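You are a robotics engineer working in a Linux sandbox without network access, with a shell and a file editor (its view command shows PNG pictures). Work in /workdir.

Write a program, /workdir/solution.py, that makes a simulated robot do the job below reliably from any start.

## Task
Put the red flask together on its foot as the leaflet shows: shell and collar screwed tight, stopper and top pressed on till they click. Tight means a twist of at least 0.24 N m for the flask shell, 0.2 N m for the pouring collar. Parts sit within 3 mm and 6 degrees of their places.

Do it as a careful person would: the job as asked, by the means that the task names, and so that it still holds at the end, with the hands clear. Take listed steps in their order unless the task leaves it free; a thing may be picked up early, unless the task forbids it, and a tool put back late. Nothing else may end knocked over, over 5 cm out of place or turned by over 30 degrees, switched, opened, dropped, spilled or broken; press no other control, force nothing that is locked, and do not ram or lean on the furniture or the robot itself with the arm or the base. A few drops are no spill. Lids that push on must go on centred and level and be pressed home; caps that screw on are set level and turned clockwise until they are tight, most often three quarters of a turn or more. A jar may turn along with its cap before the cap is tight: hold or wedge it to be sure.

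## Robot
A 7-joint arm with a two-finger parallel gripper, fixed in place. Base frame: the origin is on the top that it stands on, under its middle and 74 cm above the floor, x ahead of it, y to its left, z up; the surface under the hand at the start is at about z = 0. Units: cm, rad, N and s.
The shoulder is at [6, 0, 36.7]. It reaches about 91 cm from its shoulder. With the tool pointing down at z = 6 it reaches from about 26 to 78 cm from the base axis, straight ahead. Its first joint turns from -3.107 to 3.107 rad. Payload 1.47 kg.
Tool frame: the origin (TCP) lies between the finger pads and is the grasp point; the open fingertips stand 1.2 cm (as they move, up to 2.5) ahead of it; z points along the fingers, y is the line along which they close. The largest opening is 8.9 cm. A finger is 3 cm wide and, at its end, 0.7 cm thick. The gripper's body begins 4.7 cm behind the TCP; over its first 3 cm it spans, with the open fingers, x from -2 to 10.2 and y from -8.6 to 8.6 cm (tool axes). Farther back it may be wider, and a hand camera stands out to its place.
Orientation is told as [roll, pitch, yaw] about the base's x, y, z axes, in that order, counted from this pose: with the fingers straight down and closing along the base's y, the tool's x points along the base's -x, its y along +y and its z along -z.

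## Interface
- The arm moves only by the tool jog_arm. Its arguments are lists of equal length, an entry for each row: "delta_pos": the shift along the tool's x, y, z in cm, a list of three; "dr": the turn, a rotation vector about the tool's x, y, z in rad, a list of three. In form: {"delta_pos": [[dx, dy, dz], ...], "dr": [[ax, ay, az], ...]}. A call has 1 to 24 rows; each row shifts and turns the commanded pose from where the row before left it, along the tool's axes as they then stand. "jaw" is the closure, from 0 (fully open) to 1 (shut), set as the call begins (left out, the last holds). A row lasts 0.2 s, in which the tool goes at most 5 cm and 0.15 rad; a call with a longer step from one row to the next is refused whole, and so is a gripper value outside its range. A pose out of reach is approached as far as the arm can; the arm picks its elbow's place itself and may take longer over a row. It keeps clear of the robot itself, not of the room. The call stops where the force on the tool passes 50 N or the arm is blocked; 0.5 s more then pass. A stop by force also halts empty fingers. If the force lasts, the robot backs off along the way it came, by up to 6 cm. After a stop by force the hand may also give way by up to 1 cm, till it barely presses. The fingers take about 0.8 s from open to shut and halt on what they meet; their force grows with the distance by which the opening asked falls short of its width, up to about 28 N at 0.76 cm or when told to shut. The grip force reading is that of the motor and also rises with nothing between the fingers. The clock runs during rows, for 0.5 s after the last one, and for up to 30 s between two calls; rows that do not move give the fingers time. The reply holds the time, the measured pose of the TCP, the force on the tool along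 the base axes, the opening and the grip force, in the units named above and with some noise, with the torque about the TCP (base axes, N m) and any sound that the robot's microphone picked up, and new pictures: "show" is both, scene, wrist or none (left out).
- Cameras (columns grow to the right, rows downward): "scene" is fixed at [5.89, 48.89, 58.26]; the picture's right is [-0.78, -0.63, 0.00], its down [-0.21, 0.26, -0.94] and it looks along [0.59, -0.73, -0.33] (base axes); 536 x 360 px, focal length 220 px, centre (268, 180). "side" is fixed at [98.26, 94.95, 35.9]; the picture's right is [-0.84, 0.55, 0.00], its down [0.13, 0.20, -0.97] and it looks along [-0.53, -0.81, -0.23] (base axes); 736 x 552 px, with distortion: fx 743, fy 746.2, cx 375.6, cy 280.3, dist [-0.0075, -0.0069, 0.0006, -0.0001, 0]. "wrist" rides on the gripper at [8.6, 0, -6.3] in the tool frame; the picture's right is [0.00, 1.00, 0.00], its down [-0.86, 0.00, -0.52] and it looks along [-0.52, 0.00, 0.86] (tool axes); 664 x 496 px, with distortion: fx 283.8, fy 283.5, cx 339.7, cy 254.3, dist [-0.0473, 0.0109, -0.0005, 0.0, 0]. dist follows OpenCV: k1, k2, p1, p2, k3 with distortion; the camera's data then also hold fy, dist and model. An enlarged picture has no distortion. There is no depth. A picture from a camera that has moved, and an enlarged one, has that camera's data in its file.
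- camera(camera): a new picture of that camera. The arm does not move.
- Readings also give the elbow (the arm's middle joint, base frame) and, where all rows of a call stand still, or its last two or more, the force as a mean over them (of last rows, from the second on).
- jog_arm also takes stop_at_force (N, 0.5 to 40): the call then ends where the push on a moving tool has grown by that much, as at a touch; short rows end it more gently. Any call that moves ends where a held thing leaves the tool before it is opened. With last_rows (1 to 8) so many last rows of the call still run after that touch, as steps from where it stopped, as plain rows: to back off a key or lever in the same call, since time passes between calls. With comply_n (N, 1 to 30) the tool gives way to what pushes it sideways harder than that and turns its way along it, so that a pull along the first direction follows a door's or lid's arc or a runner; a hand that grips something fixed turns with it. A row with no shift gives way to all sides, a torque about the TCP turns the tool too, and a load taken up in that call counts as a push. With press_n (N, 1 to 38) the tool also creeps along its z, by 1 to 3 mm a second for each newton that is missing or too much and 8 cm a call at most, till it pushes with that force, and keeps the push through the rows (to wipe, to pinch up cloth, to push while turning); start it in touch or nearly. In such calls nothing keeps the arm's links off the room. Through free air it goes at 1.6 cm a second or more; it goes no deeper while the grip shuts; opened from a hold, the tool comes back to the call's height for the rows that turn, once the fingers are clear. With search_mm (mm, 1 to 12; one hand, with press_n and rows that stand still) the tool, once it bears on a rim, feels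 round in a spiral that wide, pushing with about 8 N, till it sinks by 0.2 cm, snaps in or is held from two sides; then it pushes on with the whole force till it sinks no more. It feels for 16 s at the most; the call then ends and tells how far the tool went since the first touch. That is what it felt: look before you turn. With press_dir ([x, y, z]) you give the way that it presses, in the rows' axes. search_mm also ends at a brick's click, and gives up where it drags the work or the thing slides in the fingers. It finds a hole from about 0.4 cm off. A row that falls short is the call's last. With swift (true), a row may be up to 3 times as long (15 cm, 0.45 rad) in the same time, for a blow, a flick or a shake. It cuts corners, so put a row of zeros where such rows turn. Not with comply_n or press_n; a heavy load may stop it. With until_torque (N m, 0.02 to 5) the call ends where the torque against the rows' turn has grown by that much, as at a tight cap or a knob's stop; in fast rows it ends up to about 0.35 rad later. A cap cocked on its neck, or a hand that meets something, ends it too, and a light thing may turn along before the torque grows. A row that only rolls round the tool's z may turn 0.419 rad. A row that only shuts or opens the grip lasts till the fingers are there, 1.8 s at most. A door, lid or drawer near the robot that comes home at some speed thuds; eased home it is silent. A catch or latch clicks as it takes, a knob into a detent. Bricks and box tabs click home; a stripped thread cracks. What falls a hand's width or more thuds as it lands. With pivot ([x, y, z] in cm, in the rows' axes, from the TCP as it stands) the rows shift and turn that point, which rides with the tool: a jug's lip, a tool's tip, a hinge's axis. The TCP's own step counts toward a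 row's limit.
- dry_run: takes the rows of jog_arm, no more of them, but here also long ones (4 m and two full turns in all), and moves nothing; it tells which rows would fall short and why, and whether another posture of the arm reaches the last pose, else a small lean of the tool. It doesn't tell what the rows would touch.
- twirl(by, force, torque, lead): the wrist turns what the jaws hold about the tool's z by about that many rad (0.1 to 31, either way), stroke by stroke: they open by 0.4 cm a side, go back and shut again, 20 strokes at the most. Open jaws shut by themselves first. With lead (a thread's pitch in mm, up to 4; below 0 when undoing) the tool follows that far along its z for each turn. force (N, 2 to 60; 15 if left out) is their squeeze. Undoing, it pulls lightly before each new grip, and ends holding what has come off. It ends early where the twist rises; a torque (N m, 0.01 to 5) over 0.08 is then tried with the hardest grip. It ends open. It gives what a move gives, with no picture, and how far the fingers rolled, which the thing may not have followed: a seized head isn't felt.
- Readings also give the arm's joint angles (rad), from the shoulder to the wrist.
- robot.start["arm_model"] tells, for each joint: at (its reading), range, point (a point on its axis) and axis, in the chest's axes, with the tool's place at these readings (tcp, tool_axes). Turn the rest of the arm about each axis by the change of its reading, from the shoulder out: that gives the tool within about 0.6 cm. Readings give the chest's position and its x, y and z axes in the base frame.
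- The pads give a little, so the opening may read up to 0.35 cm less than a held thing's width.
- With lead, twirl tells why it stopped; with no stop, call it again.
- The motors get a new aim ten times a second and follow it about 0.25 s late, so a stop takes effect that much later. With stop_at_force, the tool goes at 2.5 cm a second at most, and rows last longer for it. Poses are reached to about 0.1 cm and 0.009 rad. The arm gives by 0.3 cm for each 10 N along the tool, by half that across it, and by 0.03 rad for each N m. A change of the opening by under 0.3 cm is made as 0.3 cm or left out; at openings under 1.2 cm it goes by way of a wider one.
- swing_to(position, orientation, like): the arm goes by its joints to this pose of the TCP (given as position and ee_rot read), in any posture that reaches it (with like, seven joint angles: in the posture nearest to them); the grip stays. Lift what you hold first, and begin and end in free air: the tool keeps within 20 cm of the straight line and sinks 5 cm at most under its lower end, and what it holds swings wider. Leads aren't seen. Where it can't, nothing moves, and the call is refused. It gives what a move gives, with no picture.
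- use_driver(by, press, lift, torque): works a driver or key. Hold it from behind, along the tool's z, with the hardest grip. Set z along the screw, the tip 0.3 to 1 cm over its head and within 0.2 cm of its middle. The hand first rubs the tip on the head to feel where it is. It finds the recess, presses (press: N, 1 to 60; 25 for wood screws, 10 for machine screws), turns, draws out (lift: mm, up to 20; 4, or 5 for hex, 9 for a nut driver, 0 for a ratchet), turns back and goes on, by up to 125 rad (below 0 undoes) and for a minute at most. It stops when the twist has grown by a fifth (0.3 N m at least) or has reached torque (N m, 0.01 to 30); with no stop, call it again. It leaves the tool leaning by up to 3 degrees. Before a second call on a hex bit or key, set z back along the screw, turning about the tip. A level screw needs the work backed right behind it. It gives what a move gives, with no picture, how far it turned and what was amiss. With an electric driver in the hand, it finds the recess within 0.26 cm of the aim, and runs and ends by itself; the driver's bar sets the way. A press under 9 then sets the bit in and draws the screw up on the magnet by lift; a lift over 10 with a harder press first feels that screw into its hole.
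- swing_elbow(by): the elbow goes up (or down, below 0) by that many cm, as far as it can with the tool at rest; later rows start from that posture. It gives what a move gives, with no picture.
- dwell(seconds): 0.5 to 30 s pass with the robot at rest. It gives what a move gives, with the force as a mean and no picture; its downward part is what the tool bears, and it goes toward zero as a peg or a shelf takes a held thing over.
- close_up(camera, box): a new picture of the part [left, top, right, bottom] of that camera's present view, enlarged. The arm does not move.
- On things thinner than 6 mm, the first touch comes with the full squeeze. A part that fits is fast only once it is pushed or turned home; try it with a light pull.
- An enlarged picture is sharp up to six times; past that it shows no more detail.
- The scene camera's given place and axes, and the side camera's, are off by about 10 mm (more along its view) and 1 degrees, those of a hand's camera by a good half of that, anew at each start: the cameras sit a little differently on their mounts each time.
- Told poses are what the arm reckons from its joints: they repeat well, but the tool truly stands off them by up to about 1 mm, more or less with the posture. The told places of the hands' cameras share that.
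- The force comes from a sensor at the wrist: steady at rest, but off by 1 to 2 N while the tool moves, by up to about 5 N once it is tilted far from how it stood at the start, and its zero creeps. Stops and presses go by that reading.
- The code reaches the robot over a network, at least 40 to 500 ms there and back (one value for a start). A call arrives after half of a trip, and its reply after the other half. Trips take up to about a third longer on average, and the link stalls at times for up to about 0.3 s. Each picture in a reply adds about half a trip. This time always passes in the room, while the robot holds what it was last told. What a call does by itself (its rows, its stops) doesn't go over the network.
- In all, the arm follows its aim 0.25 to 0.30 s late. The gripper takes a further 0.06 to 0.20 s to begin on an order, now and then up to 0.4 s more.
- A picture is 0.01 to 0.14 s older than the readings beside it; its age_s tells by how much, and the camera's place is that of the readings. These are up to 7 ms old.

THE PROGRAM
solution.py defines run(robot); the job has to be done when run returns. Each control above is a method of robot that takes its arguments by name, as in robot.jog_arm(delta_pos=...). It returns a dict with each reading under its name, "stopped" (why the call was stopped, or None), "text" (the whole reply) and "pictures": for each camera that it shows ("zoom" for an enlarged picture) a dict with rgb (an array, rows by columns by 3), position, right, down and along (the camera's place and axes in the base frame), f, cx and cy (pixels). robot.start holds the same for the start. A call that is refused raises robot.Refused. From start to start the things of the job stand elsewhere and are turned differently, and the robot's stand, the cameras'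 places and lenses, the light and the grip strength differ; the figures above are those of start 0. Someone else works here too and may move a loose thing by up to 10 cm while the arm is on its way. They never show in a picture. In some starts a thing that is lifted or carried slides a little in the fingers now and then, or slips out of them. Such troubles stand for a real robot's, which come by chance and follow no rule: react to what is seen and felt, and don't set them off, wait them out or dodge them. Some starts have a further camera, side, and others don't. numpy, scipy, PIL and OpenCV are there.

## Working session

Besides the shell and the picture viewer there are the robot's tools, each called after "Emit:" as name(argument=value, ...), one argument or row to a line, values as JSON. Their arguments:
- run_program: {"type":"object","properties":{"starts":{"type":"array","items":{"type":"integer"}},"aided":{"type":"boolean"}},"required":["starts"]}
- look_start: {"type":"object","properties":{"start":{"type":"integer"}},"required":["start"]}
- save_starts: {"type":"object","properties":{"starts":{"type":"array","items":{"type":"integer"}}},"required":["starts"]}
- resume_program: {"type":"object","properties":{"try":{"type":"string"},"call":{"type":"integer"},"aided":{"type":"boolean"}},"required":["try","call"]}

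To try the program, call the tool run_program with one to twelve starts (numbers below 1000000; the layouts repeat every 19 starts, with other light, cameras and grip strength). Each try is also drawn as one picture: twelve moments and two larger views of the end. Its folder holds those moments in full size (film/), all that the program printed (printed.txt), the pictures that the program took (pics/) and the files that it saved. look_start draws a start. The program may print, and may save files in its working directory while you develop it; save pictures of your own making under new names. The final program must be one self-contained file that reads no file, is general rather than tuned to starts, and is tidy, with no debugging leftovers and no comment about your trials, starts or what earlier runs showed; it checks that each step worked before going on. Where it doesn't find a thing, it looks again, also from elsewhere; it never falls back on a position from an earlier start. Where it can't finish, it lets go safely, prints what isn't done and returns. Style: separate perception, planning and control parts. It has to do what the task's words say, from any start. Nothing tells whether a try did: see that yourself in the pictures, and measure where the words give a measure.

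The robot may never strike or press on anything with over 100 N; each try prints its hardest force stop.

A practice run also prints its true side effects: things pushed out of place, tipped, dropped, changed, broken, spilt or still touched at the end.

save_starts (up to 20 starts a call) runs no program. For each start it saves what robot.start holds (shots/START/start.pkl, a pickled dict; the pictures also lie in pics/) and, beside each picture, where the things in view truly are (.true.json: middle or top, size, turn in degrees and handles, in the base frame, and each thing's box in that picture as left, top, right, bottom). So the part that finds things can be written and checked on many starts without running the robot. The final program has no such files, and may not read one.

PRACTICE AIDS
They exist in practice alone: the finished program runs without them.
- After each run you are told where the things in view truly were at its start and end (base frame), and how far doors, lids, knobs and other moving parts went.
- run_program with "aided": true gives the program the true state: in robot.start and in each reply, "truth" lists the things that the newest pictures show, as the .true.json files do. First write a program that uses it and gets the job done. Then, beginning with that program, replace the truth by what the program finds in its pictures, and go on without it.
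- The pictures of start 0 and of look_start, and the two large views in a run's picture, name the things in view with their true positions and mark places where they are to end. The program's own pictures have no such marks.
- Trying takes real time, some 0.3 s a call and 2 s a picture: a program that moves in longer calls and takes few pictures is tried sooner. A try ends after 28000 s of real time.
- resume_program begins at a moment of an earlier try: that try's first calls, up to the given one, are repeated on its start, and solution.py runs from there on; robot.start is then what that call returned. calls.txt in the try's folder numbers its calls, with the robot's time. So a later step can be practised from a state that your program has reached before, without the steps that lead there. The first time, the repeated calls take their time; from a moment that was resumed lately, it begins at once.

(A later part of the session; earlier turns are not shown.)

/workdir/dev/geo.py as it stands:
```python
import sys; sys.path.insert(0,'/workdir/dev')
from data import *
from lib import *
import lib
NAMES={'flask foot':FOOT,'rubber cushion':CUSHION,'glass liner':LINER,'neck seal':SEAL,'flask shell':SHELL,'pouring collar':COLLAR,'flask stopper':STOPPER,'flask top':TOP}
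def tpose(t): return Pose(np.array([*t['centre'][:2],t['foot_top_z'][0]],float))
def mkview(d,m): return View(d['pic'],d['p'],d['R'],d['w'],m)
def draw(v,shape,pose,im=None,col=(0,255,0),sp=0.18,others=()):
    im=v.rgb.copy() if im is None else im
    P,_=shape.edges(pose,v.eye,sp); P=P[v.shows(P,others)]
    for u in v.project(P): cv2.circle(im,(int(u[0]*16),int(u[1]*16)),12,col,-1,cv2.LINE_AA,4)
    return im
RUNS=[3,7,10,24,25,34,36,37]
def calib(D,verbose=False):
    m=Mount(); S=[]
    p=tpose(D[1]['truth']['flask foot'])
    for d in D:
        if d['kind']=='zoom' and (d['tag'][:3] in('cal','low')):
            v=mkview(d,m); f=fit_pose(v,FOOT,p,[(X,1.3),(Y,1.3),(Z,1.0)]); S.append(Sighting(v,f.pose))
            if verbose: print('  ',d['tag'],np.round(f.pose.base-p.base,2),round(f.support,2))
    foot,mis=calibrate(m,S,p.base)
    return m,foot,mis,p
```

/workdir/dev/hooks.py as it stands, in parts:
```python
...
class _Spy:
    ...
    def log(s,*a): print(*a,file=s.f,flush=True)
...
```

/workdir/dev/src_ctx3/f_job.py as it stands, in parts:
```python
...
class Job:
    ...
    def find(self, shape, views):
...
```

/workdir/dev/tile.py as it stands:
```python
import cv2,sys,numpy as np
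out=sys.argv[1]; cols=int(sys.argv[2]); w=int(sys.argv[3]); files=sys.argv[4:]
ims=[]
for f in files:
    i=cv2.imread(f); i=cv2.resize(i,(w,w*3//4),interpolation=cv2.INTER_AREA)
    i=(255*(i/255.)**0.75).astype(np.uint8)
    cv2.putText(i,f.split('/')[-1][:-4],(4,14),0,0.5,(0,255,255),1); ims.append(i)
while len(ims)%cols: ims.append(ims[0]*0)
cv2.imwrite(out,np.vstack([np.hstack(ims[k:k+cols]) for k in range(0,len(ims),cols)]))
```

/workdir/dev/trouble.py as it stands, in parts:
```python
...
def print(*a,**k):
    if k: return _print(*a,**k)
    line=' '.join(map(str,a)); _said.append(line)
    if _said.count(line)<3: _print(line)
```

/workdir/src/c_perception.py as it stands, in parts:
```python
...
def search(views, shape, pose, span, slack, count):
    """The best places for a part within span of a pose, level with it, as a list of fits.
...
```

```bash
cd /workdir && cat dev/sum.py && python3 dev/sum.py 052 | cut -c1-330; for s in 212 214; do awk '/== fasten collar/{f=1} /== check_seat collar/{f=0} f' runs/052_start$s/log.txt | sed 's/ el=\[[^]]*\]//' | cut -c1-260; done
```

```text
# sum.py runprefix : one line per run
import sys,glob,re
for d in sorted(glob.glob('/workdir/runs/'+sys.argv[1]+'*')):
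    try: L=open(d+'/log.txt').read().split('\n')
    except FileNotFoundError: continue
    pecks={}; cur=None
    for l in L:
        if l.startswith('== set_on'): cur=l.split()[2]
        elif l.startswith('== ') and not l.startswith('== set_on'): cur=None
        elif cur and 'stop_at_force' in l: pecks[cur]=pecks.get(cur,0)+1
    fast=[l.split()[2] for l in L if l.startswith('== fasten')]
    maxF=max([abs(float(x)) for l in L for m in re.findall(r'F=\[([^\]]*)\]',l) for x in m.split(',')]+[0])
    tz=[float(m) for l in L for m in re.findall(r'Tz=([-0-9.]+)',l)]
    print(d.split('/')[-1],'pecks',{k:v for k,v in pecks.items() if v>(2 if k=='shell' else 1)},'refasten',[f for i,f in enumerate(fast) if f in fast[:i]],'raise',sum(l.startswith('== rescue') for l in L),'Fmax',maxF,'Tmax',max(tz+[0]),L[-2][:9],[l.strip()[:90] for l in L if 'TRUEMOVE' in l])
052_start212 pecks {} refasten [] raise 0 Fmax 26.9 Tmax 0.45 cpu 47.80 []
052_start213 pecks {} refasten [] raise 0 Fmax 27.6 Tmax 0.52 cpu 59.81 []
052_start214 pecks {'collar': 2} refasten [] raise 0 Fmax 26.6 Tmax 0.41 cpu 47.61 []
052_start215 pecks {} refasten [] raise 0 Fmax 26.0 Tmax 0.5 cpu 47.77 []
052_start216 pecks {} refasten [] raise 0 Fmax 26.5 Tmax 0.45 cpu 46.68 []
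052_start217 pecks {'collar': 2, 'stopper': 2} refasten [] raise 0 Fmax 27.6 Tmax 0.57 cpu 48.03 []
052_start218 pecks {'stopper': 2} refasten [] raise 0 Fmax 29.9 Tmax 0.5 cpu 53.50 []
052_start219 pecks {} refasten [] raise 0 Fmax 28.7 Tmax 0.54 cpu 48.71 []
052_start220 pecks {} refasten [] raise 0 Fmax 27.9 Tmax 0.48 cpu 47.26 []
052_start221 pecks {'collar': 2} refasten [] raise 0 Fmax 28.2 Tmax 0.54 cpu 47.91 []
052_start222 pecks {} refasten [] raise 0 Fmax 27.7 Tmax 0.51 cpu 47.77 []
052_start223 pecks {'collar': 2} refasten [] raise 0 Fmax 26.7 Tmax 0.44 cpu 48.99 []
== fasten collar  (call 213)
214 jog_a jaw=0.25 n=1 t=353.2 p=[56.03,11.86,23.94] e=[0.0,0.0,-0.782] F=[-0.2,0.4,0.1] Tz=0.0 w=6.81 g=0.1 j=[-0.1,0.3,0.4,2.0,-0.1,0.9,-2.0]
215 jog_a n=2 t=354.2 p=[56.04,11.83,23.97] e=[0.0,-0.001,-0.221] F=[0.0,0.1,-0.2] Tz=0.0 w=6.81 g=0.1 j=[-0.2,0.3,0.5,2.0,-0.1,0.9,-2.6]
216 jog_a n=1 t=355.1 p=[55.95,11.76,23.98] e=[0.0,-0.002,-0.223] F=[0.0,0.1,-0.1] Tz=0.0 w=6.81 g=0.0 j=[-0.2,0.3,0.5,2.0,-0.1,0.9,-2.6]
217 jog_a stop_at_force=3.0 n=7 t=357.1 p=[55.94,11.81,20.55] e=[0.0,-0.002,-0.223] F=[0.0,0.0,-0.1] Tz=0.0 w=6.81 g=0.0 j=[-0.2,0.3,0.4,2.0,-0.2,0.8,-2.6]
218 jog_a jaw=1.0 n=1 t=359.1 p=[55.99,11.81,20.55] e=[-0.002,0.0,-0.222] F=[-0.1,0.3,0.2] Tz=0.0 w=5.07 g=27.5 j=[-0.2,0.3,0.4,2.0,-0.2,0.8,-2.6]
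219 jog_a press_n=4 until_torque=0.15 n=18 t=363.3 p=[56.04,11.75,20.3] e=[0.0,0.002,0.862] F=[-1.6,0.5,4.2] Tz=0.05 w=5.07 g=28.1 j=[0.5,0.3,-0.3,2.0,0.1,0.8,2.4]
220 twirl by=20 force=25 torque=0.31 lead=3.0 t=433.8 p=[56.01,11.75,19.71] e=[0.005,0.011,-2.407] F=[0.1,0.2,0.3] Tz=-0.01 w=7.47 g=0.1 j=[0.1,0.3,0.2,2.1,-0.1,0.8,-0.5] fingers rolled: 13.491 strokes: 7 stopped: the twist at the wrist rose to the torque aske
221 jog_a n=1 t=434.6 p=[55.9,11.74,19.73] e=[0.0,0.004,-2.407] F=[0.0,-0.2,0.3] Tz=-0.01 w=7.47 g=0.1 j=[0.1,0.3,0.2,2.0,-0.1,0.8,-0.5]
222 dwell seconds=0.5 t=435.7 p=[55.91,11.74,19.73] e=[0.0,0.004,-2.407] F=[0.0,0.0,0.4] Tz=-0.01 w=7.47 g=0.0 j=[0.1,0.3,0.2,2.0,-0.1,0.8,-0.5]
223 jog_a jaw=1.0 n=1 t=437.7 p=[55.94,11.72,19.74] e=[-0.002,0.005,-2.398] F=[0.0,0.0,0.6] Tz=-0.04 w=5.04 g=27.3 j=[0.1,0.3,0.2,2.0,-0.1,0.8,-0.5]
224 jog_a n=1 t=438.5 p=[55.91,11.73,19.74] e=[-0.002,0.002,-2.421] F=[-0.4,-0.2,0.9] Tz=0.03 w=5.04 g=27.5 j=[0.1,0.3,0.2,2.0,-0.1,0.8,-0.4]
225 jog_a n=1 t=439.4 p=[55.91,11.73,19.73] e=[-0.004,0.002,-2.428] F=[0.0,0.3,0.2] Tz=0.03 w=5.04 g=27.8 j=[0.1,0.3,0.2,2.0,-0.1,0.8,-0.4]
226 jog_a n=1 t=440.2 p=[55.91,11.73,19.73] e=[-0.004,0.002,-2.43] F=[-0.3,0.3,0.4] Tz=0.01 w=5.04 g=27.4 j=[0.1,0.3,0.2,2.0,-0.1,0.8,-0.4]
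227 jog_a n=1 t=441.1 p=[55.91,11.73,19.74] e=[-0.003,0.001,-2.449] F=[0.1,-0.1,0.1] Tz=0.04 w=5.04 g=27.9 j=[0.1,0.3,0.2,2.0,-0.1,0.8,-0.4]
228 jog_a n=1 t=441.9 p=[55.92,11.73,19.74] e=[-0.002,0.002,-2.461] F=[0.0,0.0,0.2] Tz=0.04 w=5.04 g=27.8 j=[0.1,0.3,0.2,2.0,-0.1,0.8,-0.4]
229 jog_a n=1 t=442.7 p=[55.91,11.73,19.74] e=[-0.002,0.002,-2.461] F=[0.0,-0.3,0.4] Tz=0.02 w=5.04 g=27.8 j=[0.1,0.3,0.2,2.0,-0.1,0.8,-0.4]
230 jog_a n=1 t=443.6 p=[55.93,11.74,19.74] e=[-0.002,0.002,-2.477] F=[0.2,-0.4,0.3] Tz=0.18 w=5.04 g=27.4 j=[0.1,0.3,0.2,2.0,-0.1,0.8,-0.4]
231 jog_a n=1 t=444.4 p=[55.93,11.74,19.74] e=[-0.002,0.002,-2.482] F=[0.1,-0.2,0.3] Tz=0.37 w=5.04 g=27.0 j=[0.1,0.3,0.2,2.0,-0.1,0.8,-0.4]
232 jog_a jaw=0.25 n=1 t=445.7 p=[55.93,11.74,19.73] e=[-0.001,0.002,-2.49] F=[-0.4,0.3,0.3] Tz=-0.01 w=6.69 g=0.1 j=[0.1,0.3,0.2,2.0,-0.1,0.8,-0.4]
233 jog_a n=2 t=446.7 p=[55.95,11.73,23.09] e=[-0.001,0.002,-2.49] F=[-0.4,0.1,0.1] Tz=-0.01 w=6.69 g=0.1 j=[0.1,0.3,0.2,2.0,-0.1,0.9,-0.4]
234 jog_a n=5 t=448.4 p=[55.95,11.7,23.18] e=[0.002,0.002,-0.752] F=[-0.1,0.3,0.2] Tz=-0.01 w=6.69 g=0.1 j=[-0.1,0.3,0.4,2.0,-0.1,0.9,-2.1]
   -> fasten True
== fasten collar  (call 206)
207 jog_a jaw=0.25 n=1 t=331.8 p=[48.92,11.86,24.02] e=[0.002,0.002,-0.717] F=[-0.5,0.1,-0.2] Tz=0.0 w=6.59 g=0.1 j=[0.0,0.0,0.2,2.3,-0.0,0.8,-2.2]
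208 jog_a n=2 t=332.8 p=[49.04,11.83,24.01] e=[0.003,0.002,-0.262] F=[-0.4,0.2,-0.2] Tz=0.0 w=6.59 g=0.0 j=[0.0,0.0,0.2,2.3,-0.0,0.8,-2.6]
209 jog_a n=1 t=333.6 p=[49.06,11.94,23.99] e=[0.003,0.002,-0.265] F=[-0.1,0.2,-0.1] Tz=0.0 w=6.59 g=0.1 j=[0.0,0.0,0.2,2.3,-0.0,0.8,-2.6]
210 jog_a stop_at_force=3.0 n=7 t=335.6 p=[49.08,11.94,20.67] e=[0.002,0.002,-0.265] F=[-0.2,0.1,-0.2] Tz=0.01 w=6.59 g=0.0 j=[0.0,0.1,0.2,2.3,-0.0,0.7,-2.6]
211 jog_a jaw=1.0 n=1 t=337.3 p=[49.09,11.91,20.65] e=[0.003,0.002,-0.265] F=[-0.6,-0.4,0.2] Tz=0.01 w=5.07 g=27.8 j=[0.0,0.1,0.2,2.3,-0.0,0.7,-2.6]
212 jog_a press_n=4 until_torque=0.15 n=18 t=342.3 p=[49.06,11.94,20.38] e=[0.005,0.004,0.817] F=[-0.6,-0.7,2.0] Tz=0.02 w=5.07 g=27.9 j=[0.3,0.1,-0.1,2.3,0.0,0.7,2.6]
213 twirl by=20 force=25 torque=0.31 lead=3.0 t=414.1 p=[49.02,11.83,19.72] e=[-0.014,0.005,-2.459] F=[-0.2,-0.1,0.0] Tz=0.01 w=7.55 g=0.1 j=[0.1,0.1,0.2,2.3,-0.0,0.7,-0.4] fingers rolled: 13.299 strokes: 7 stopped: the twist at the wrist rose to the torque as
214 jog_a n=1 t=414.9 p=[49.01,11.84,19.71] e=[-0.002,0.004,-2.459] F=[-0.4,0.1,-0.1] Tz=0.02 w=7.55 g=0.0 j=[0.1,0.1,0.2,2.3,-0.0,0.7,-0.4]
215 dwell seconds=0.5 t=415.9 p=[49.02,11.84,19.72] e=[-0.002,0.004,-2.459] F=[-0.6,0.2,-0.2] Tz=0.01 w=7.55 g=0.1 j=[0.1,0.1,0.2,2.3,-0.0,0.7,-0.4]
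216 jog_a jaw=1.0 n=1 t=417.8 p=[49.05,11.88,19.74] e=[0.0,-0.002,-2.459] F=[-0.4,0.4,0.0] Tz=0.02 w=5.07 g=27.2 j=[0.1,0.1,0.2,2.3,-0.0,0.7,-0.4]
217 jog_a n=1 t=418.6 p=[49.04,11.87,19.74] e=[-0.002,0.0,-2.48] F=[-1.0,0.0,0.0] Tz=0.03 w=5.07 g=27.2 j=[0.1,0.1,0.2,2.3,-0.0,0.7,-0.4]
218 jog_a n=1 t=419.4 p=[49.03,11.87,19.73] e=[-0.002,0.0,-2.496] F=[-0.9,0.0,0.1] Tz=0.05 w=5.07 g=27.6 j=[0.1,0.1,0.2,2.3,-0.0,0.7,-0.4]
219 jog_a n=1 t=420.2 p=[49.03,11.86,19.73] e=[-0.002,0.0,-2.503] F=[-0.5,-0.2,-0.3] Tz=0.06 w=5.07 g=28.1 j=[0.1,0.1,0.2,2.3,-0.0,0.7,-0.4]
220 jog_a n=1 t=421.0 p=[49.03,11.85,19.73] e=[-0.001,0.002,-2.512] F=[-0.3,-0.6,-0.1] Tz=0.07 w=5.07 g=27.2 j=[0.1,0.1,0.2,2.3,-0.0,0.7,-0.3]
221 jog_a n=1 t=421.8 p=[49.03,11.84,19.73] e=[-0.002,0.002,-2.518] F=[-0.3,-0.4,-0.2] Tz=0.07 w=5.07 g=27.3 j=[0.1,0.1,0.2,2.3,-0.0,0.7,-0.3]
222 jog_a n=1 t=422.6 p=[49.03,11.83,19.73] e=[-0.002,0.002,-2.524] F=[-0.1,-0.4,0.0] Tz=0.08 w=5.07 g=27.6 j=[0.1,0.1,0.1,2.3,-0.0,0.7,-0.3]
223 jog_a n=1 t=423.4 p=[49.02,11.81,19.72] e=[-0.002,0.002,-2.526] F=[-0.1,-0.2,-0.2] Tz=0.07 w=5.07 g=27.9 j=[0.1,0.1,0.1,2.3,-0.0,0.7,-0.3]
224 jog_a n=1 t=424.3 p=[49.02,11.81,19.72] e=[-0.002,0.002,-2.533] F=[0.3,-0.5,-0.3] Tz=0.09 w=5.07 g=27.8 j=[0.1,0.1,0.1,2.3,-0.0,0.7,-0.3]
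225 jog_a n=1 t=425.1 p=[49.03,11.81,19.72] e=[-0.002,0.002,-2.536] F=[-0.1,-0.4,-0.3] Tz=0.16 w=5.07 g=27.5 j=[0.1,0.1,0.1,2.3,-0.0,0.7,-0.3]
226 jog_a n=1 t=425.9 p=[49.03,11.81,19.72] e=[-0.002,0.002,-2.536] F=[-0.1,-0.3,-0.1] Tz=0.26 w=5.07 g=28.2 j=[0.1,0.1,0.1,2.3,-0.0,0.7,-0.3]
227 jog_a n=1 t=426.7 p=[49.03,11.8,19.72] e=[-0.002,0.002,-2.543] F=[0.0,-0.3,-0.1] Tz=0.38 w=5.07 g=28.1 j=[0.1,0.1,0.1,2.3,-0.0,0.7,-0.3]
228 jog_a jaw=0.25 n=1 t=427.9 p=[49.03,11.8,19.71] e=[-0.002,0.002,-2.552] F=[-0.2,0.1,-0.2] Tz=0.02 w=6.7 g=0.0 j=[0.1,0.1,0.1,2.3,-0.0,0.7,-0.3]
229 jog_a n=2 t=428.8 p=[49.06,11.86,23.13] e=[-0.002,0.003,-2.552] F=[-0.4,0.2,-0.2] Tz=0.0 w=6.7 g=0.1 j=[0.1,0.1,0.2,2.3,-0.0,0.8,-0.3]
230 jog_a n=5 t=430.5 p=[49.06,11.88,23.15] e=[0.0,0.0,-0.777] F=[-0.3,0.2,0.0] Tz=0.02 w=6.7 g=0.1 j=[0.1,0.1,0.2,2.3,-0.0,0.8,-2.1]
   -> fasten True
```

```bash
cd /workdir && for s in 212 213 214 215 216 217 218 219 220 221 222 223; do python3 - $s <<'E'
import sys,re
L=open(f'/workdir/runs/052_start{sys.argv[1]}/log.txt').read().split('\n')
i=[k for k,l in enumerate(L) if l.startswith('== set_on collar')][-1]; j=[k for k,l in enumerate(L) if l.startswith('== fasten collar')][-1]
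e=lambda l:re.search(r'e=\[[^,]*,[^,]*,([^\]]*)\]',l).group(1)
before=[l for l in L[:i] if ' e=[' in l][-1]; rel=[l for l in L[i:j] if 'jaw=' in l][-1]
tw=[re.search(r'rolled: ([\d.]+)',l).group(1) for l in L[j:] if 'rolled' in l]
fit=[l for l in L[j:] if 'FIT' in l and 'collar' in l][0]
print(sys.argv[1],'pick yaw',e(before),'set yaw',e(rel),tw,re.search(r'base (\[[^\]]*\])',fit).group(1),fit[fit.find('err'):])
E
done; awk '/== set_on collar/{f=1} /== fasten collar/{f=0} f' runs/052_start214/log.txt | sed 's/ el=\[[^]]*\]//' | cut -c1-200
```

```text
212 pick yaw -0.782 set yaw -0.782 ['13.491'] [56.03, 11.73, 16.62] err [-0.07, -0.07, 0.02] tilt 0
213 pick yaw -0.77 set yaw -0.77 ['13.23'] [52.54, 8.28, 16.7] err [0.03, -0.02, 0.1] tilt 0
214 pick yaw 0.0 set yaw -0.717 ['13.299'] [49.08, 11.82, 16.69] err [0.09, 0.03, 0.09] tilt 0
215 pick yaw -0.782 set yaw -0.784 ['13.561'] [45.45, 8.26, 16.68] err [-0.06, -0.04, 0.08] tilt 0
216 pick yaw -0.792 set yaw -0.792 ['13.404'] [56.01, 11.73, 16.63] err [-0.1, -0.07, 0.03] tilt 0
217 pick yaw 0.004 set yaw -0.716 ['13.282'] [48.99, 18.88, 16.6] err [-0.01, -0.02, -0.0] tilt 0
218 pick yaw -0.761 set yaw -0.762 ['13.561'] [49.08, 4.68, 16.69] err [0.07, -0.02, 0.09] tilt 0
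219 pick yaw 0.019 set yaw -0.759 ['13.299'] [52.54, 15.31, 16.63] err [0.04, 0.01, 0.03] tilt 0
220 pick yaw 0.002 set yaw -0.78 ['13.561'] [49.15, 11.78, 16.69] err [0.14, -0.01, 0.09] tilt 0
221 pick yaw -0.769 set yaw -0.694 ['13.561'] [45.42, 8.23, 16.6] err [-0.07, -0.07, -0.0] tilt 0
222 pick yaw -0.789 set yaw -0.787 ['13.579'] [48.94, 4.73, 16.64] err [-0.07, 0.03, 0.04] tilt 0
223 pick yaw 0.0 set yaw -0.719 ['13.561'] [49.0, 11.74, 16.61] err [0.0, -0.07, 0.01] tilt 0
== set_on collar (call 194)
195 jog_a n=16 t=320.5 p=[49.11,11.92,22.76] e=[-0.003,-0.002,-0.785] F=[0.0,0.3,-0.2] Tz=0.0 w=5.07 g=28.1 j=[0.0,0.1,0.2,2.3,-0.0,0.8,-2.1]
   FIT@196 collar 0.59 ev 72 base [49.14, 11.94, 19.78] axis [0.003, 0.003, 1.0] moved [0.0, 0.0, -0.03] err [0.05, 0.05, 0.08] tilt 0
197 jog_a n=2 t=322.0 p=[49.04,11.87,21.68] e=[-0.004,-0.001,-0.784] F=[-0.3,0.0,-0.3] Tz=0.01 w=5.07 g=27.8 j=[0.0,0.1,0.2,2.3,-0.0,0.8,-2.1]
198 jog_a stop_at_force=3 n=11 t=323.4 p=[49.07,11.91,21.11] e=[-0.005,-0.001,-0.784] F=[-0.6,-0.2,0.3] Tz=0.01 w=5.07 g=27.9 j=[0.0,0.1,0.2,2.3,-0.0,0.8,-2.1] TOUCH
   FIT@199 collar 0.58 ev 69 base [49.1, 11.95, 18.14] axis [0.003, 0.006, 1.0] moved [0.01, 0.02, -0.0] err [0.11, 0.06, 0.04] tilt 0
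200 jog_a n=1 t=324.7 p=[49.07,11.91,21.53] e=[-0.004,-0.001,-0.784] F=[-0.2,0.0,-0.3] Tz=0.02 w=5.07 g=28.2 j=[0.0,0.1,0.2,2.3,-0.0,0.8,-2.1]
201 jog_a n=1 t=325.5 p=[49.06,11.9,21.53] e=[0.004,0.003,-0.716] F=[-0.2,0.1,-0.3] Tz=0.0 w=5.07 g=27.1 j=[0.0,0.1,0.2,2.3,-0.0,0.8,-2.1]
202 jog_a n=1 t=326.3 p=[49.04,11.75,21.53] e=[0.003,0.003,-0.717] F=[-0.2,0.2,-0.2] Tz=0.01 w=5.07 g=27.8 j=[0.0,0.1,0.2,2.3,-0.0,0.8,-2.1]
203 jog_a stop_at_force=3 n=10 t=328.0 p=[48.99,11.76,20.59] e=[0.002,0.002,-0.717] F=[0.4,0.0,0.1] Tz=0.02 w=5.07 g=27.7 j=[0.0,0.1,0.2,2.3,-0.0,0.7,-2.1] TOUCH
204 jog_a jaw=0.26 n=1 t=329.3 p=[49.03,11.87,20.6] e=[0.002,0.002,-0.717] F=[-0.3,0.0,0.0] Tz=0.01 w=6.59 g=0.0 j=[0.0,0.1,0.2,2.3,-0.0,0.7,-2.1]
205 jog_a n=3 t=330.4 p=[48.93,11.87,24.06] e=[0.003,0.002,-0.717] F=[-0.4,0.0,-0.1] Tz=0.0 w=6.59 g=0.0 j=[0.0,0.0,0.2,2.3,-0.0,0.8,-2.2]
   FIT@206 collar 0.61 ev 101 base [49.09, 11.86, 17.58] axis [0.001, 0.002, 1.0] moved [-0.03, 0.06, 0.04] err [0.09, 0.06, 0.08] tilt 0
```

```bash
cd /workdir && grep -n -B14 -A22 '^!! set_on\|^!! pick' runs/052_start213/log.txt | sed 's/ el=\[[^]]*\]//; s/ j=\[[^]]*\]//' | cut -c1-190 | grep -v GLANCE | head -90; grep -n -B6 -A14 '^!! ' runs/052_start218/log.txt | sed 's/ el=\[[^]]*\]//; s/ j=\[[^]]*\]//' | cut -c1-190 | head -40
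```

```text
135-   FIT@90 seal 0.69 ev 62 base [64.14, 27.73, 3.39] axis [0.0, 0.0, 1.0] moved [-0.29, 0.0, -0.03] err [-0.06, 0.03, -0.01] tilt 0
136-91 jog_a n=1 t=152.4 p=[64.15,27.74,8.52] e=[-0.003,0.001,-0.768] F=[0.1,0.1,-0.3] Tz=0.02 w=6.47 g=0.0
137-92 jog_a stop_at_force=4 n=7 t=154.7 p=[64.16,27.73,5.14] e=[-0.002,0.002,-0.768] F=[-0.1,-0.1,0.1] Tz=0.03 w=6.47 g=0.0
138-   FIT@93 seal 0.68 ev 60 base [64.12, 27.7, 3.38] axis [0.0, 0.0, 1.0] moved [-0.0, -0.04, 0.02] err [-0.08, 0.0, -0.02] tilt 0
139-94 dwell seconds=0.5 t=156.6 p=[64.14,27.72,5.15] e=[-0.002,0.002,-0.768] F=[0.1,0.0,0.1] Tz=0.03 w=6.47 g=0.2
140-95 jog_a jaw=0.5 n=1 t=158.0 p=[64.14,27.72,5.14] e=[-0.002,0.002,-0.768] F=[0.0,0.0,-0.1] Tz=0.03 w=4.4 g=1.0
141-96 dwell seconds=0.5 t=159.3 p=[64.14,27.72,5.14] e=[-0.002,0.002,-0.768] F=[0.0,-0.3,-0.1] Tz=0.03 w=4.4 g=0.7
142-97 jog_a n=7 t=161.5 p=[64.15,27.72,6.85] e=[-0.002,0.002,-0.768] F=[-0.1,-0.1,-0.2] Tz=0.03 w=4.4 g=1.1
143-   FIT@98 seal 0.40 ev -2 base [64.21, 27.64, 5.07] axis [0.016, 0.004, 1.0] moved [-0.1, 0.01, 0.01] err [0.02, -0.06, -0.23] tilt 4
144-   FIT@98 seal 0.33 ev -16 base [64.07, 27.82, 5.5] axis [-0.048, 0.051, 0.998] moved [0.17, 0.04, -0.41] err [-0.15, 0.14, 0.2] tilt 4
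145-   FIT@98 seal 0.35 ev -13 base [64.26, 27.65, 4.89] axis [0.059, -0.052, 0.997] moved [-0.17, 0.06, 0.2] err [0.08, -0.06, -0.41] tilt 4
146-   FIT@98 seal 0.39 ev -5 base [64.24, 27.61, 5.05] axis [0.008, 0.012, 1.0] moved [-0.14, 0.01, -0.77] err [0.04, -0.08, -0.25] tilt 4
147-   FIT@98 seal 0.30 ev -22 base [64.04, 27.75, 5.06] axis [-0.086, 0.09, 0.992] moved [0.14, -0.02, -0.77] err [-0.18, 0.08, -0.24] tilt 4
148-   FIT@98 seal 0.35 ev -12 base [64.26, 27.65, 4.89] axis [0.056, -0.05, 0.997] moved [-0.18, 0.06, -0.6] err [0.08, -0.06, -0.41] tilt 4
149:!! pick Mishap('it is not seen in the fingers')
150-== let_go (call 98)
151-99 jog_a jaw=0.56 n=1 t=164.6 p=[64.17,27.73,6.86] e=[-0.002,0.002,-0.768] F=[-0.1,0.1,-0.1] Tz=0.03 w=3.81 g=0.0
152-100 jog_a jaw=0.4 n=1 t=166.1 p=[64.16,27.72,6.94] e=[-0.002,0.002,-0.768] F=[-0.2,0.0,-0.2] Tz=0.02 w=5.32 g=0.0
153-101 jog_a n=9 t=168.7 p=[64.17,27.78,22.92] e=[-0.002,0.002,-0.768] F=[0.2,-0.1,-0.1] Tz=0.03 w=5.32 g=0.0
154-== locate seal (call 101)
155-102 jog_a jaw=0.0 n=1 t=170.3 p=[64.18,27.79,22.9] e=[-0.002,0.002,-0.768] F=[0.2,-0.1,-0.1] Tz=0.02 w=8.88 g=0.1
156-103 jog_a n=13 t=173.7 p=[41.29,-0.42,32.42] e=[0.0,0.0,-0.768] F=[0.2,0.6,0.0] Tz=0.01 w=8.88 g=0.0
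157-105 jog_a n=8 t=176.6 p=[60.88,19.74,32.4] e=[-0.003,0.0,-0.768] F=[0.1,0.2,-0.1] Tz=0.03 w=8.88 g=0.1
158-107 jog_a n=4 t=179.4 p=[51.08,9.71,32.31] e=[-0.002,0.002,-0.768] F=[0.1,0.0,-0.2] Tz=0.03 w=8.88 g=0.1
159-== likely_places seal    (call 108)
160-   PLACES [(64.0, 28.0, 3.4, 0.0, 0.0, 1.0), (57.6, 3.4, 3.4, 0.0, 0.0, 1.0), (63.6, 10.4, 3.4, 0.0, 0.0, 1.0), (64.4, 14.4, 1.0, 0.0, 0.0, 1.0), (46.2, -5.2, 1.0, 0.0, 0.0, 1.0)]
161-109 jog_a n=9 t=187.4 p=[64.01,27.95,23.1] e=[-0.002,0.002,-0.768] F=[-0.1,0.0,0.0] Tz=0.01 w=8.88 g=0.0
162-   FIT@110 seal 0.76 ev 80 base [64.14, 27.76, 3.38] axis [0.0, -0.004, 1.0] moved [-0.26, -0.08, 0.02] err [-0.06, 0.06, -0.02] tilt 0
163-   FIT@111 seal 0.76 ev 81 base [64.13, 27.76, 3.38] axis [0.001, -0.005, 1.0] moved [0.0, -0.0, -0.01] err [-0.07, 0.06, -0.02] tilt 0
164-== review (call 111)
165-== find_on_flask liner (call 111)
166-112 jog_a n=7 t=191.9 p=[52.46,8.34,21.9] e=[-0.003,0.002,-0.768] F=[0.0,0.0,0.1] Tz=0.04 w=8.88 g=0.0
167-   FIT@113 liner 0.59 ev 71 base [52.5, 8.31, 3.37] axis [-0.002, -0.001, 1.0] moved [-0.01, -0.04, 0.03] err [-0.01, -0.0, 0.02] tilt 0
168-== pick seal (call 113)
169-114 jog_a jaw=0.27 n=1 t=194.1 p=[52.48,8.34,21.92] e=[-0.002,0.002,-0.768] F=[0.2,0.0,-0.1] Tz=0.04 w=6.47 g=0.1
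170-115 jog_a n=7 t=196.4 p=[64.09,27.84,22.88] e=[-0.002,0.007,-0.766] F=[-0.3,1.0,-0.1] Tz=0.03 w=6.47 g=0.1
--
264-200 jog_a n=6 t=388.1 p=[52.48,8.32,22.21] e=[0.002,-0.005,-0.745] F=[0.2,-0.4,-0.4] Tz=0.03 w=5.85 g=0.1
265-   -> fasten True
266-== check_seat shell (call 200)
267-201 jog_a n=1 t=389.1 p=[52.42,8.28,22.94] e=[0.0,-0.003,-0.751] F=[0.0,-0.3,-0.5] Tz=0.02 w=5.85 g=0.2
268-   FIT@202 shell 0.75 ev 267 base [52.47, 8.39, 3.47] axis [-0.0, -0.004, 1.0] moved [0.09, 0.04, -0.07] err [-0.04, 0.06, 0.07] tilt 0
269-   -> check_seat True
270-== pick collar (call 202)
271-203 jog_a jaw=0.2 n=1 t=391.4 p=[52.43,8.29,22.99] e=[0.002,-0.005,-0.751] F=[0.2,-0.2,-0.6] Tz=0.02 w=7.03 g=0.1
272-204 jog_a n=5 t=393.2 p=[39.06,3.89,23.06] e=[0.004,-0.002,-0.768] F=[0.3,-0.4,0.0] Tz=0.04 w=7.03 g=0.1
276-206 jog_a n=4 t=395.8 p=[39.11,3.97,9.47] e=[0.0,0.0,-0.768] F=[-0.1,-0.2,-0.1] Tz=0.04 w=7.03 g=0.1
277-   FIT@207 collar 0.09 ev -160 base [39.95, 3.18, 2.42] axis [0.0, 0.0, 1.0] moved [-1.11, 0.04, -0.04] err [-1.55, 4.18, 0.02] tilt 0
278:!! pick Mishap('it is no longer where it was')
279-== let_go (call 207)
280-208 jog_a jaw=0.04 n=1 t=397.8 p=[39.08,3.95,9.46] e=[0.002,0.0,-0.768] F=[0.0,-0.4,-0.2] Tz=0.04 w=8.57 g=0.0
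281-209 jog_a n=7 t=400.0 p=[39.07,3.96,23.05] e=[0.002,0.0,-0.768] F=[-0.1,-0.1,-0.4] Tz=0.03 w=8.57 g=0.2
282-== locate collar (call 209)
283-210 jog_a jaw=0.0 n=1 t=401.5 p=[39.06,3.91,23.08] e=[0.002,0.0,-0.768] F=[0.1,-0.4,-0.4] Tz=0.03 w=8.85 g=0.0
284-211 jog_a n=5 t=403.3 p=[41.35,-0.36,32.51] e=[0.002,-0.002,-0.768] F=[-0.5,-0.2,-0.3] Tz=0.03 w=8.85 g=0.1
285-213 jog_a n=8 t=406.9 p=[60.76,19.76,32.49] e=[0.002,0.0,-0.768] F=[-0.1,-0.3,-0.2] Tz=0.03 w=8.85 g=0.0
286-215 jog_a n=4 t=409.8 p=[51.1,9.77,32.37] e=[0.0,0.0,-0.768] F=[-0.3,-0.4,-0.2] Tz=0.05 w=8.85 g=0.1
287-== likely_places collar    (call 216)
288-   PLACES [(41.6, -1.2, 2.4, 0.0, 0.0, 1.0), (63.4, 27.6, 2.4, 0.0, 0.0, 1.0), (62.4, 9.6, 2.4, 0.0, 0.0, 1.0)]
289-   FIT@217 collar 0.70 ev 157 base [41.66, -1.0, 2.36] axis [0.0, 0.0, 1.0] moved [0.11, 0.19, 0.04] err [0.16, 0.0, -0.04] tilt 0
290-== pick collar (call 217)
291-218 jog_a jaw=0.2 n=1 t=414.6 p=[51.1,9.77,32.38] e=[0.002,0.0,-0.768] F=[-0.1,-0.3,-0.3] Tz=0.04 w=7.03 g=0.1
292-219 jog_a n=7 t=416.9 p=[41.64,-0.96,23.04] e=[0.002,0.0,-0.769] F=[0.2,-0.5,-0.2] Tz=0.04 w=7.03 g=0.1
295-221 jog_a n=4 t=419.6 p=[41.67,-0.91,9.49] e=[0.0,0.0,-0.768] F=[-0.1,-0.2,-0.4] Tz=0.04 w=7.03 g=0.2
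296-   FIT@222 collar 0.67 ev 136 base [41.5, -0.96, 2.37] axis [0.0, 0.0, 1.0] moved [0.14, -0.08, -0.01] err [0.0, 0.04, -0.03] tilt 0
297-223 jog_a n=1 t=421.5 p=[41.55,-0.89,9.47] e=[0.002,0.0,-0.768] F=[0.0,-0.1,-0.3] Tz=0.05 w=7.03 g=0.0
298-224 jog_a n=1 t=422.5 p=[41.47,-0.98,9.49] e=[0.002,0.0,-0.768] F=[0.1,-0.4,-0.4] Tz=0.04 w=7.03 g=0.2
299-225 jog_a stop_at_force=4 n=9 t=425.1 p=[41.52,-0.98,5.27] e=[0.002,0.0,-0.768] F=[-0.1,-0.3,-0.4] Tz=0.04 w=7.03 g=0.0
300-   FIT@226 collar 0.70 ev 136 base [41.51, -0.96, 2.38] axis [0.0, 0.0, 1.0] moved [-0.01, 0.0, -0.01] err [0.01, 0.04, -0.02] tilt 0
299-234 jog_a n=1 t=444.0 p=[29.29,-5.92,6.86] e=[0.0,0.002,-0.766] F=[-0.1,-0.1,0.4] Tz=-0.02 w=5.4 g=0.0
300-235 jog_a jaw=1.0 n=1 t=445.4 p=[29.27,-5.93,6.95] e=[0.0,0.002,-0.766] F=[0.0,0.1,0.5] Tz=-0.01 w=3.38 g=28.0
301-236 jog_a n=7 t=447.4 p=[29.3,-5.87,8.69] e=[0.0,-0.002,-0.766] F=[0.3,0.0,0.1] Tz=-0.02 w=3.38 g=28.3
302-   FIT@237 stopper 0.61 ev 32 base [29.26, -5.9, 4.28] axis [-0.004, 0.001, 1.0] moved [0.01, -0.05, -0.06] err [0.05, -0.09, 0.08] tilt 0
303-== set_on stopper (call 238)
304-239 jog_a n=21 t=450.2 p=[37.42,-1.44,15.87] e=[0.0,-0.004,-0.764] F=[-0.3,0.3,0.3] Tz=-0.02 w=0.0 g=22.8 stopped in row 9: the held thing left the tool; the commanded pose is now the me
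305:!! set_on Mishap('it slipped')
306-== let_go (call 239)
307-240 jog_a jaw=0.83 n=1 t=451.4 p=[37.45,-1.44,15.85] e=[0.0,-0.002,-0.764] F=[-0.2,0.1,0.2] Tz=-0.02 w=1.48 g=0.1
308-241 jog_a n=4 t=452.9 p=[37.4,-1.47,22.98] e=[0.0,-0.004,-0.764] F=[0.2,0.2,0.2] Tz=-0.01 w=1.48 g=0.0
309-== locate stopper (call 241)
310-242 jog_a jaw=0.0 n=1 t=454.5 p=[37.41,-1.5,22.96] e=[0.0,-0.004,-0.764] F=[0.4,0.2,0.5] Tz=-0.01 w=8.86 g=0.0
311-243 jog_a n=4 t=456.0 p=[37.86,-3.99,32.47] e=[0.002,-0.002,-0.768] F=[-0.2,0.2,0.4] Tz=-0.02 w=8.86 g=0.0
312-245 jog_a n=7 t=458.2 p=[57.41,16.23,32.44] e=[-0.002,0.0,-0.768] F=[-0.2,0.2,0.4] Tz=-0.02 w=8.86 g=0.0
313-247 jog_a n=4 t=460.6 p=[47.74,6.15,32.48] e=[0.0,-0.002,-0.768] F=[0.2,0.4,0.4] Tz=-0.02 w=8.86 g=0.1
314-== likely_places stopper    (call 248)
315-   PLACES [(37.6, -1.6, 2.4, 0.0, 0.0, 1.0), (37.6, -1.8, 6.1, 0.0, 0.0, -1.0), (60.2, 24.0, 6.1, 0.0, 0.0, -1.0), (59.8, 23.8, 2.4, 0.0, 0.0, 1.0), (55.0, -0.4, 2.4, 0.0, 0.0, 1.0)]
316-249 jog_a n=7 t=467.0 p=[37.59,-1.57,23.02] e=[0.003,-0.001,-0.768] F=[0.3,0.0,0.3] Tz=-0.02 w=8.86 g=0.1
317-   FIT@250 stopper 0.66 ev 42 base [37.58, -1.41, 2.48] axis [-0.004, -0.004, 1.0] moved [0.1, 0.12, -0.03] err [0.07, -0.02, 0.08] tilt 0
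318-   FIT@251 stopper 0.65 ev 40 base [37.6, -1.42, 2.49] axis [-0.005, -0.004, 1.0] moved [-0.03, 0.01, -0.02] err [0.09, -0.03, 0.09] tilt 0
319-   FIT@252 stopper 0.29 ev -21 base [37.26, -1.44, 6.9] axis [0.155, -0.037, -0.987] moved [0.21, -0.22, -0.82] err [0.04, -0.1, 0.92] tilt 0
```

View /workdir/runs/052_start213/film.png

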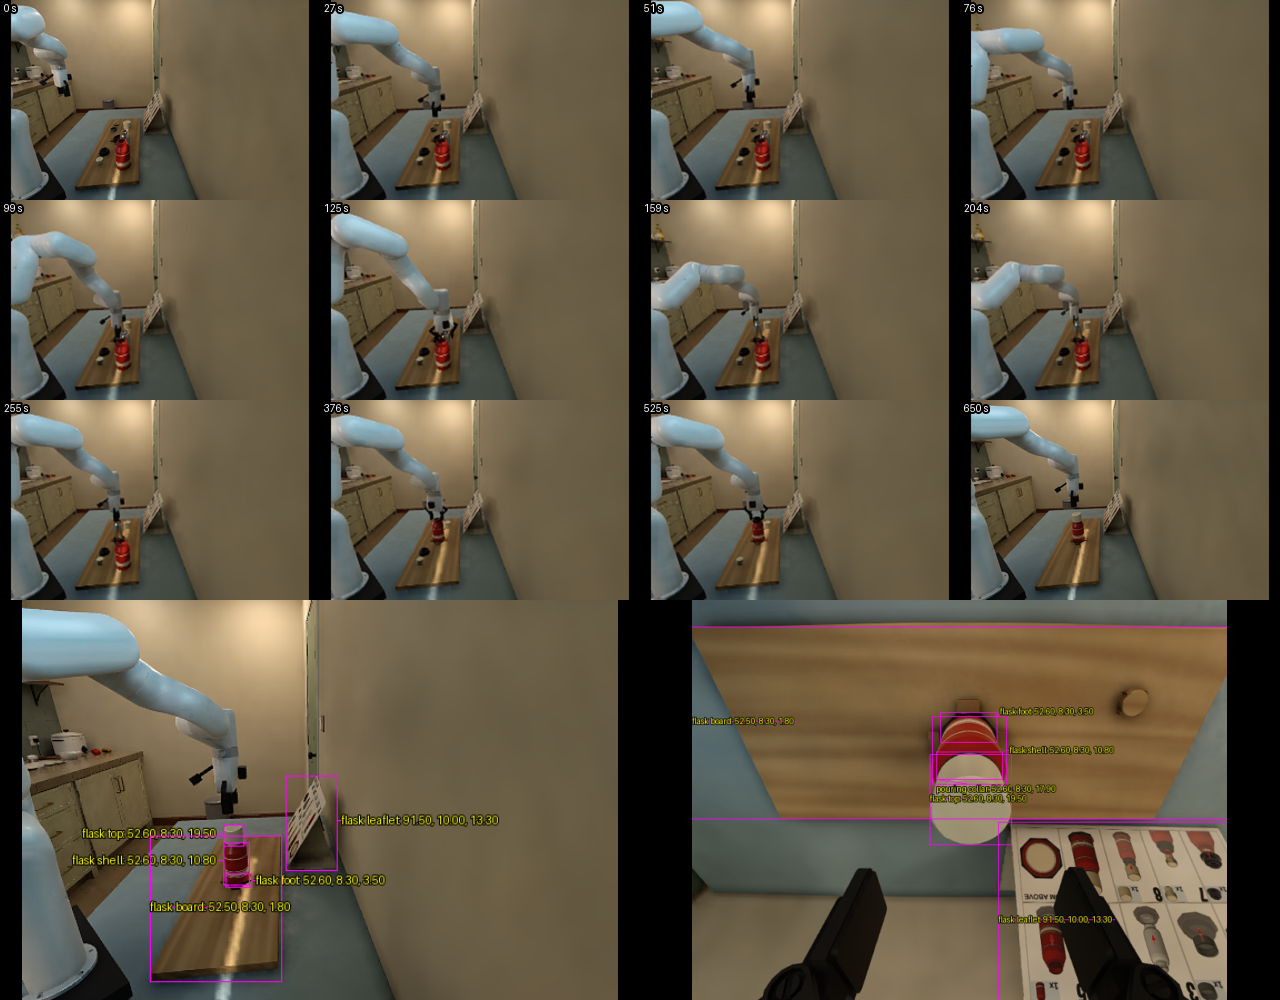

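```bash
cd /workdir && sed -n '272,276p' runs/052_start213/log.txt | cut -c1-150; ls runs/052_start213/fit_098*; python3 dev/tile.py /tmp/t.png 2 620 runs/052_start213/fit_098_*0.jpg $(ls runs/052_start213/fit_098_* | head -2) $(ls runs/052_start213/pics/*zoom.png | awk -F/ '{n=$NF+0; if(n>95&&n<106)print}'); grep -h "FIT.* seal" runs/052*/log.txt | awk '{print $3}' | sort | tr '\n' ' '
```

```text
204 jog_a n=5 t=393.2 p=[39.06,3.89,23.06] e=[0.004,-0.002,-0.768] F=[0.3,-0.4,0.0] Tz=0.04 w=7.03 g=0.1 j=[-0.0,-0.3,0.2,2.7,0.1,0.8,-2.3] el=[2,1,66
   GLANCE@205 top 0.69 scale 9.2 err [0.02, 0.4, -0.05] tilt 0
   GLANCE@205 collar 0.62 scale 10.8 err [0.03, 0.06, -0.02] tilt 0
   GLANCE@205 stopper 0.58 scale 11.0 err [0.13, -0.07, -0.01] tilt 0
206 jog_a n=4 t=395.8 p=[39.11,3.97,9.47] e=[0.0,0.0,-0.768] F=[-0.1,-0.2,-0.1] Tz=0.04 w=7.03 g=0.1 j=[-0.0,0.1,0.2,2.7,-0.1,0.3,-2.2] el=[15,0,65]
runs/052_start213/fit_098_032.jpg
runs/052_start213/fit_098_033.jpg
runs/052_start213/fit_098_034.jpg
runs/052_start213/fit_098_035.jpg
runs/052_start213/fit_098_036.jpg
runs/052_start213/fit_098_037.jpg
0.30 0.33 0.35 0.35 0.39 0.40 0.59 0.59 0.59 0.61 0.61 0.62 0.63 0.63 0.63 0.64 0.64 0.64 0.64 0.64 0.64 0.65 0.65 0.65 0.65 0.65 0.65 0.65 0.65 0.65 0.65 0.66 0.66 0.66 0.66 0.66 0.66 0.66 0.66 0.66 0.66 0.66 0.66 0.66 0.67 0.67 0.67 0.67 0.67 0.67 0.67 0.67 0.67 0.67 0.68 0.68 0.68 0.68 0.68 0.68 0.68 0.68 0.68 0.68 0.68 0.69 0.69 0.69 0.69 0.69 0.70 0.70 0.70 0.70 0.71 0.71 0.71 0.71 0.71 0.72 0.72 0.72 0.72 0.72 0.72 0.74 0.74 0.74 0.74 0.75 0.75 0.76 0.76 0.76 [ WARN:0@0.027] global loadsave.cpp:275 findDecoder imread_('runs/052_start213/fit_098_*0.jpg'): can't open/read file: check file path/integrity
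Traceback (most recent call last):
  File "/workdir/dev/tile.py", line 5, in <module>
    i=cv2.imread(f); i=cv2.resize(i,(w,w*3//4),interpolation=cv2.INTER_AREA)
                       ~~~~~~~~~~^^^^^^^^^^^^^^^^^^^^^^^^^^^^^^^^^^^^^^^^^^^
cv2.error: OpenCV(4.12.0) /io/opencv/modules/imgproc/src/resize.cpp:4208: error: (-215:Assertion failed) !ssize.empty() in function 'resize'
```

View /tmp/t.png

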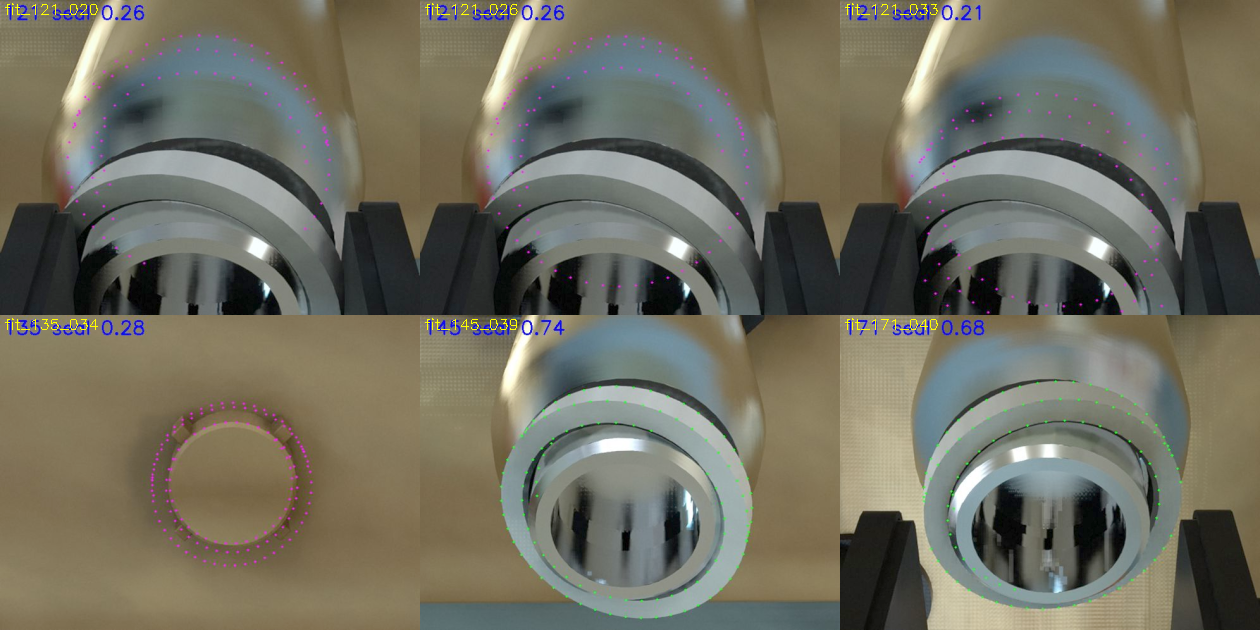

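```bash
cd /workdir && python3 dev/tile.py /tmp/t.png 2 560 runs/052_start213/fit_098_032.jpg runs/052_start213/fit_098_034.jpg
```

```text
(no output)
```

View /tmp/t.png

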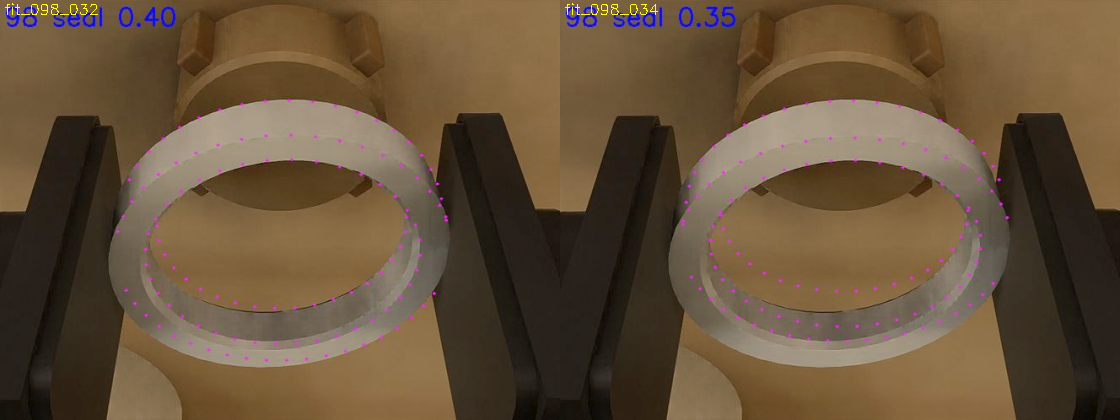

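```bash
cd /workdir && cat dev/replay.py
```

```text
import sys,json,glob,pickle; sys.path.insert(0,'/workdir/dev')
from geo import *
BY={s.name:s for s in NAMES.values()}
def fits(run):
    P=[]
    for j in sorted(glob.glob(run+'/pics/*_zoom.json')+glob.glob(run+'/pics/*_wrist.json')):
        d=json.load(open(j)); d['file']=j[:-4]+'png'; P.append(d)
    out=[]
    for f in pickle.load(open(run+'/fits.pkl','rb')):
        d=min(P,key=lambda d:np.abs(np.array(d['position'])-f['eye']).sum()+abs(d['f']-f['focal'][0])+abs(d['cx']-.5-f['centre'][0])+abs(d['cy']-.5-f['centre'][1]))
        f['pic']=d; f['run']=run; out.append(f)
    return out
def view(f):
    m=Mount(); m.error=f['error'].copy(); d=dict(f['pic']); d['rgb']=cv2.imread(d['file'])[...,::-1]
    return View(d,f['tcp'],f['tool'],f['w'],m)
def others(f): return [(BY[n],Pose(b,a)) for n,b,a in f['others']]
def truth_pose(f):
    s=BY[f['shape']]; return Pose(np.array(f['truth']['centre'],float)-Z*s.height/2)
```

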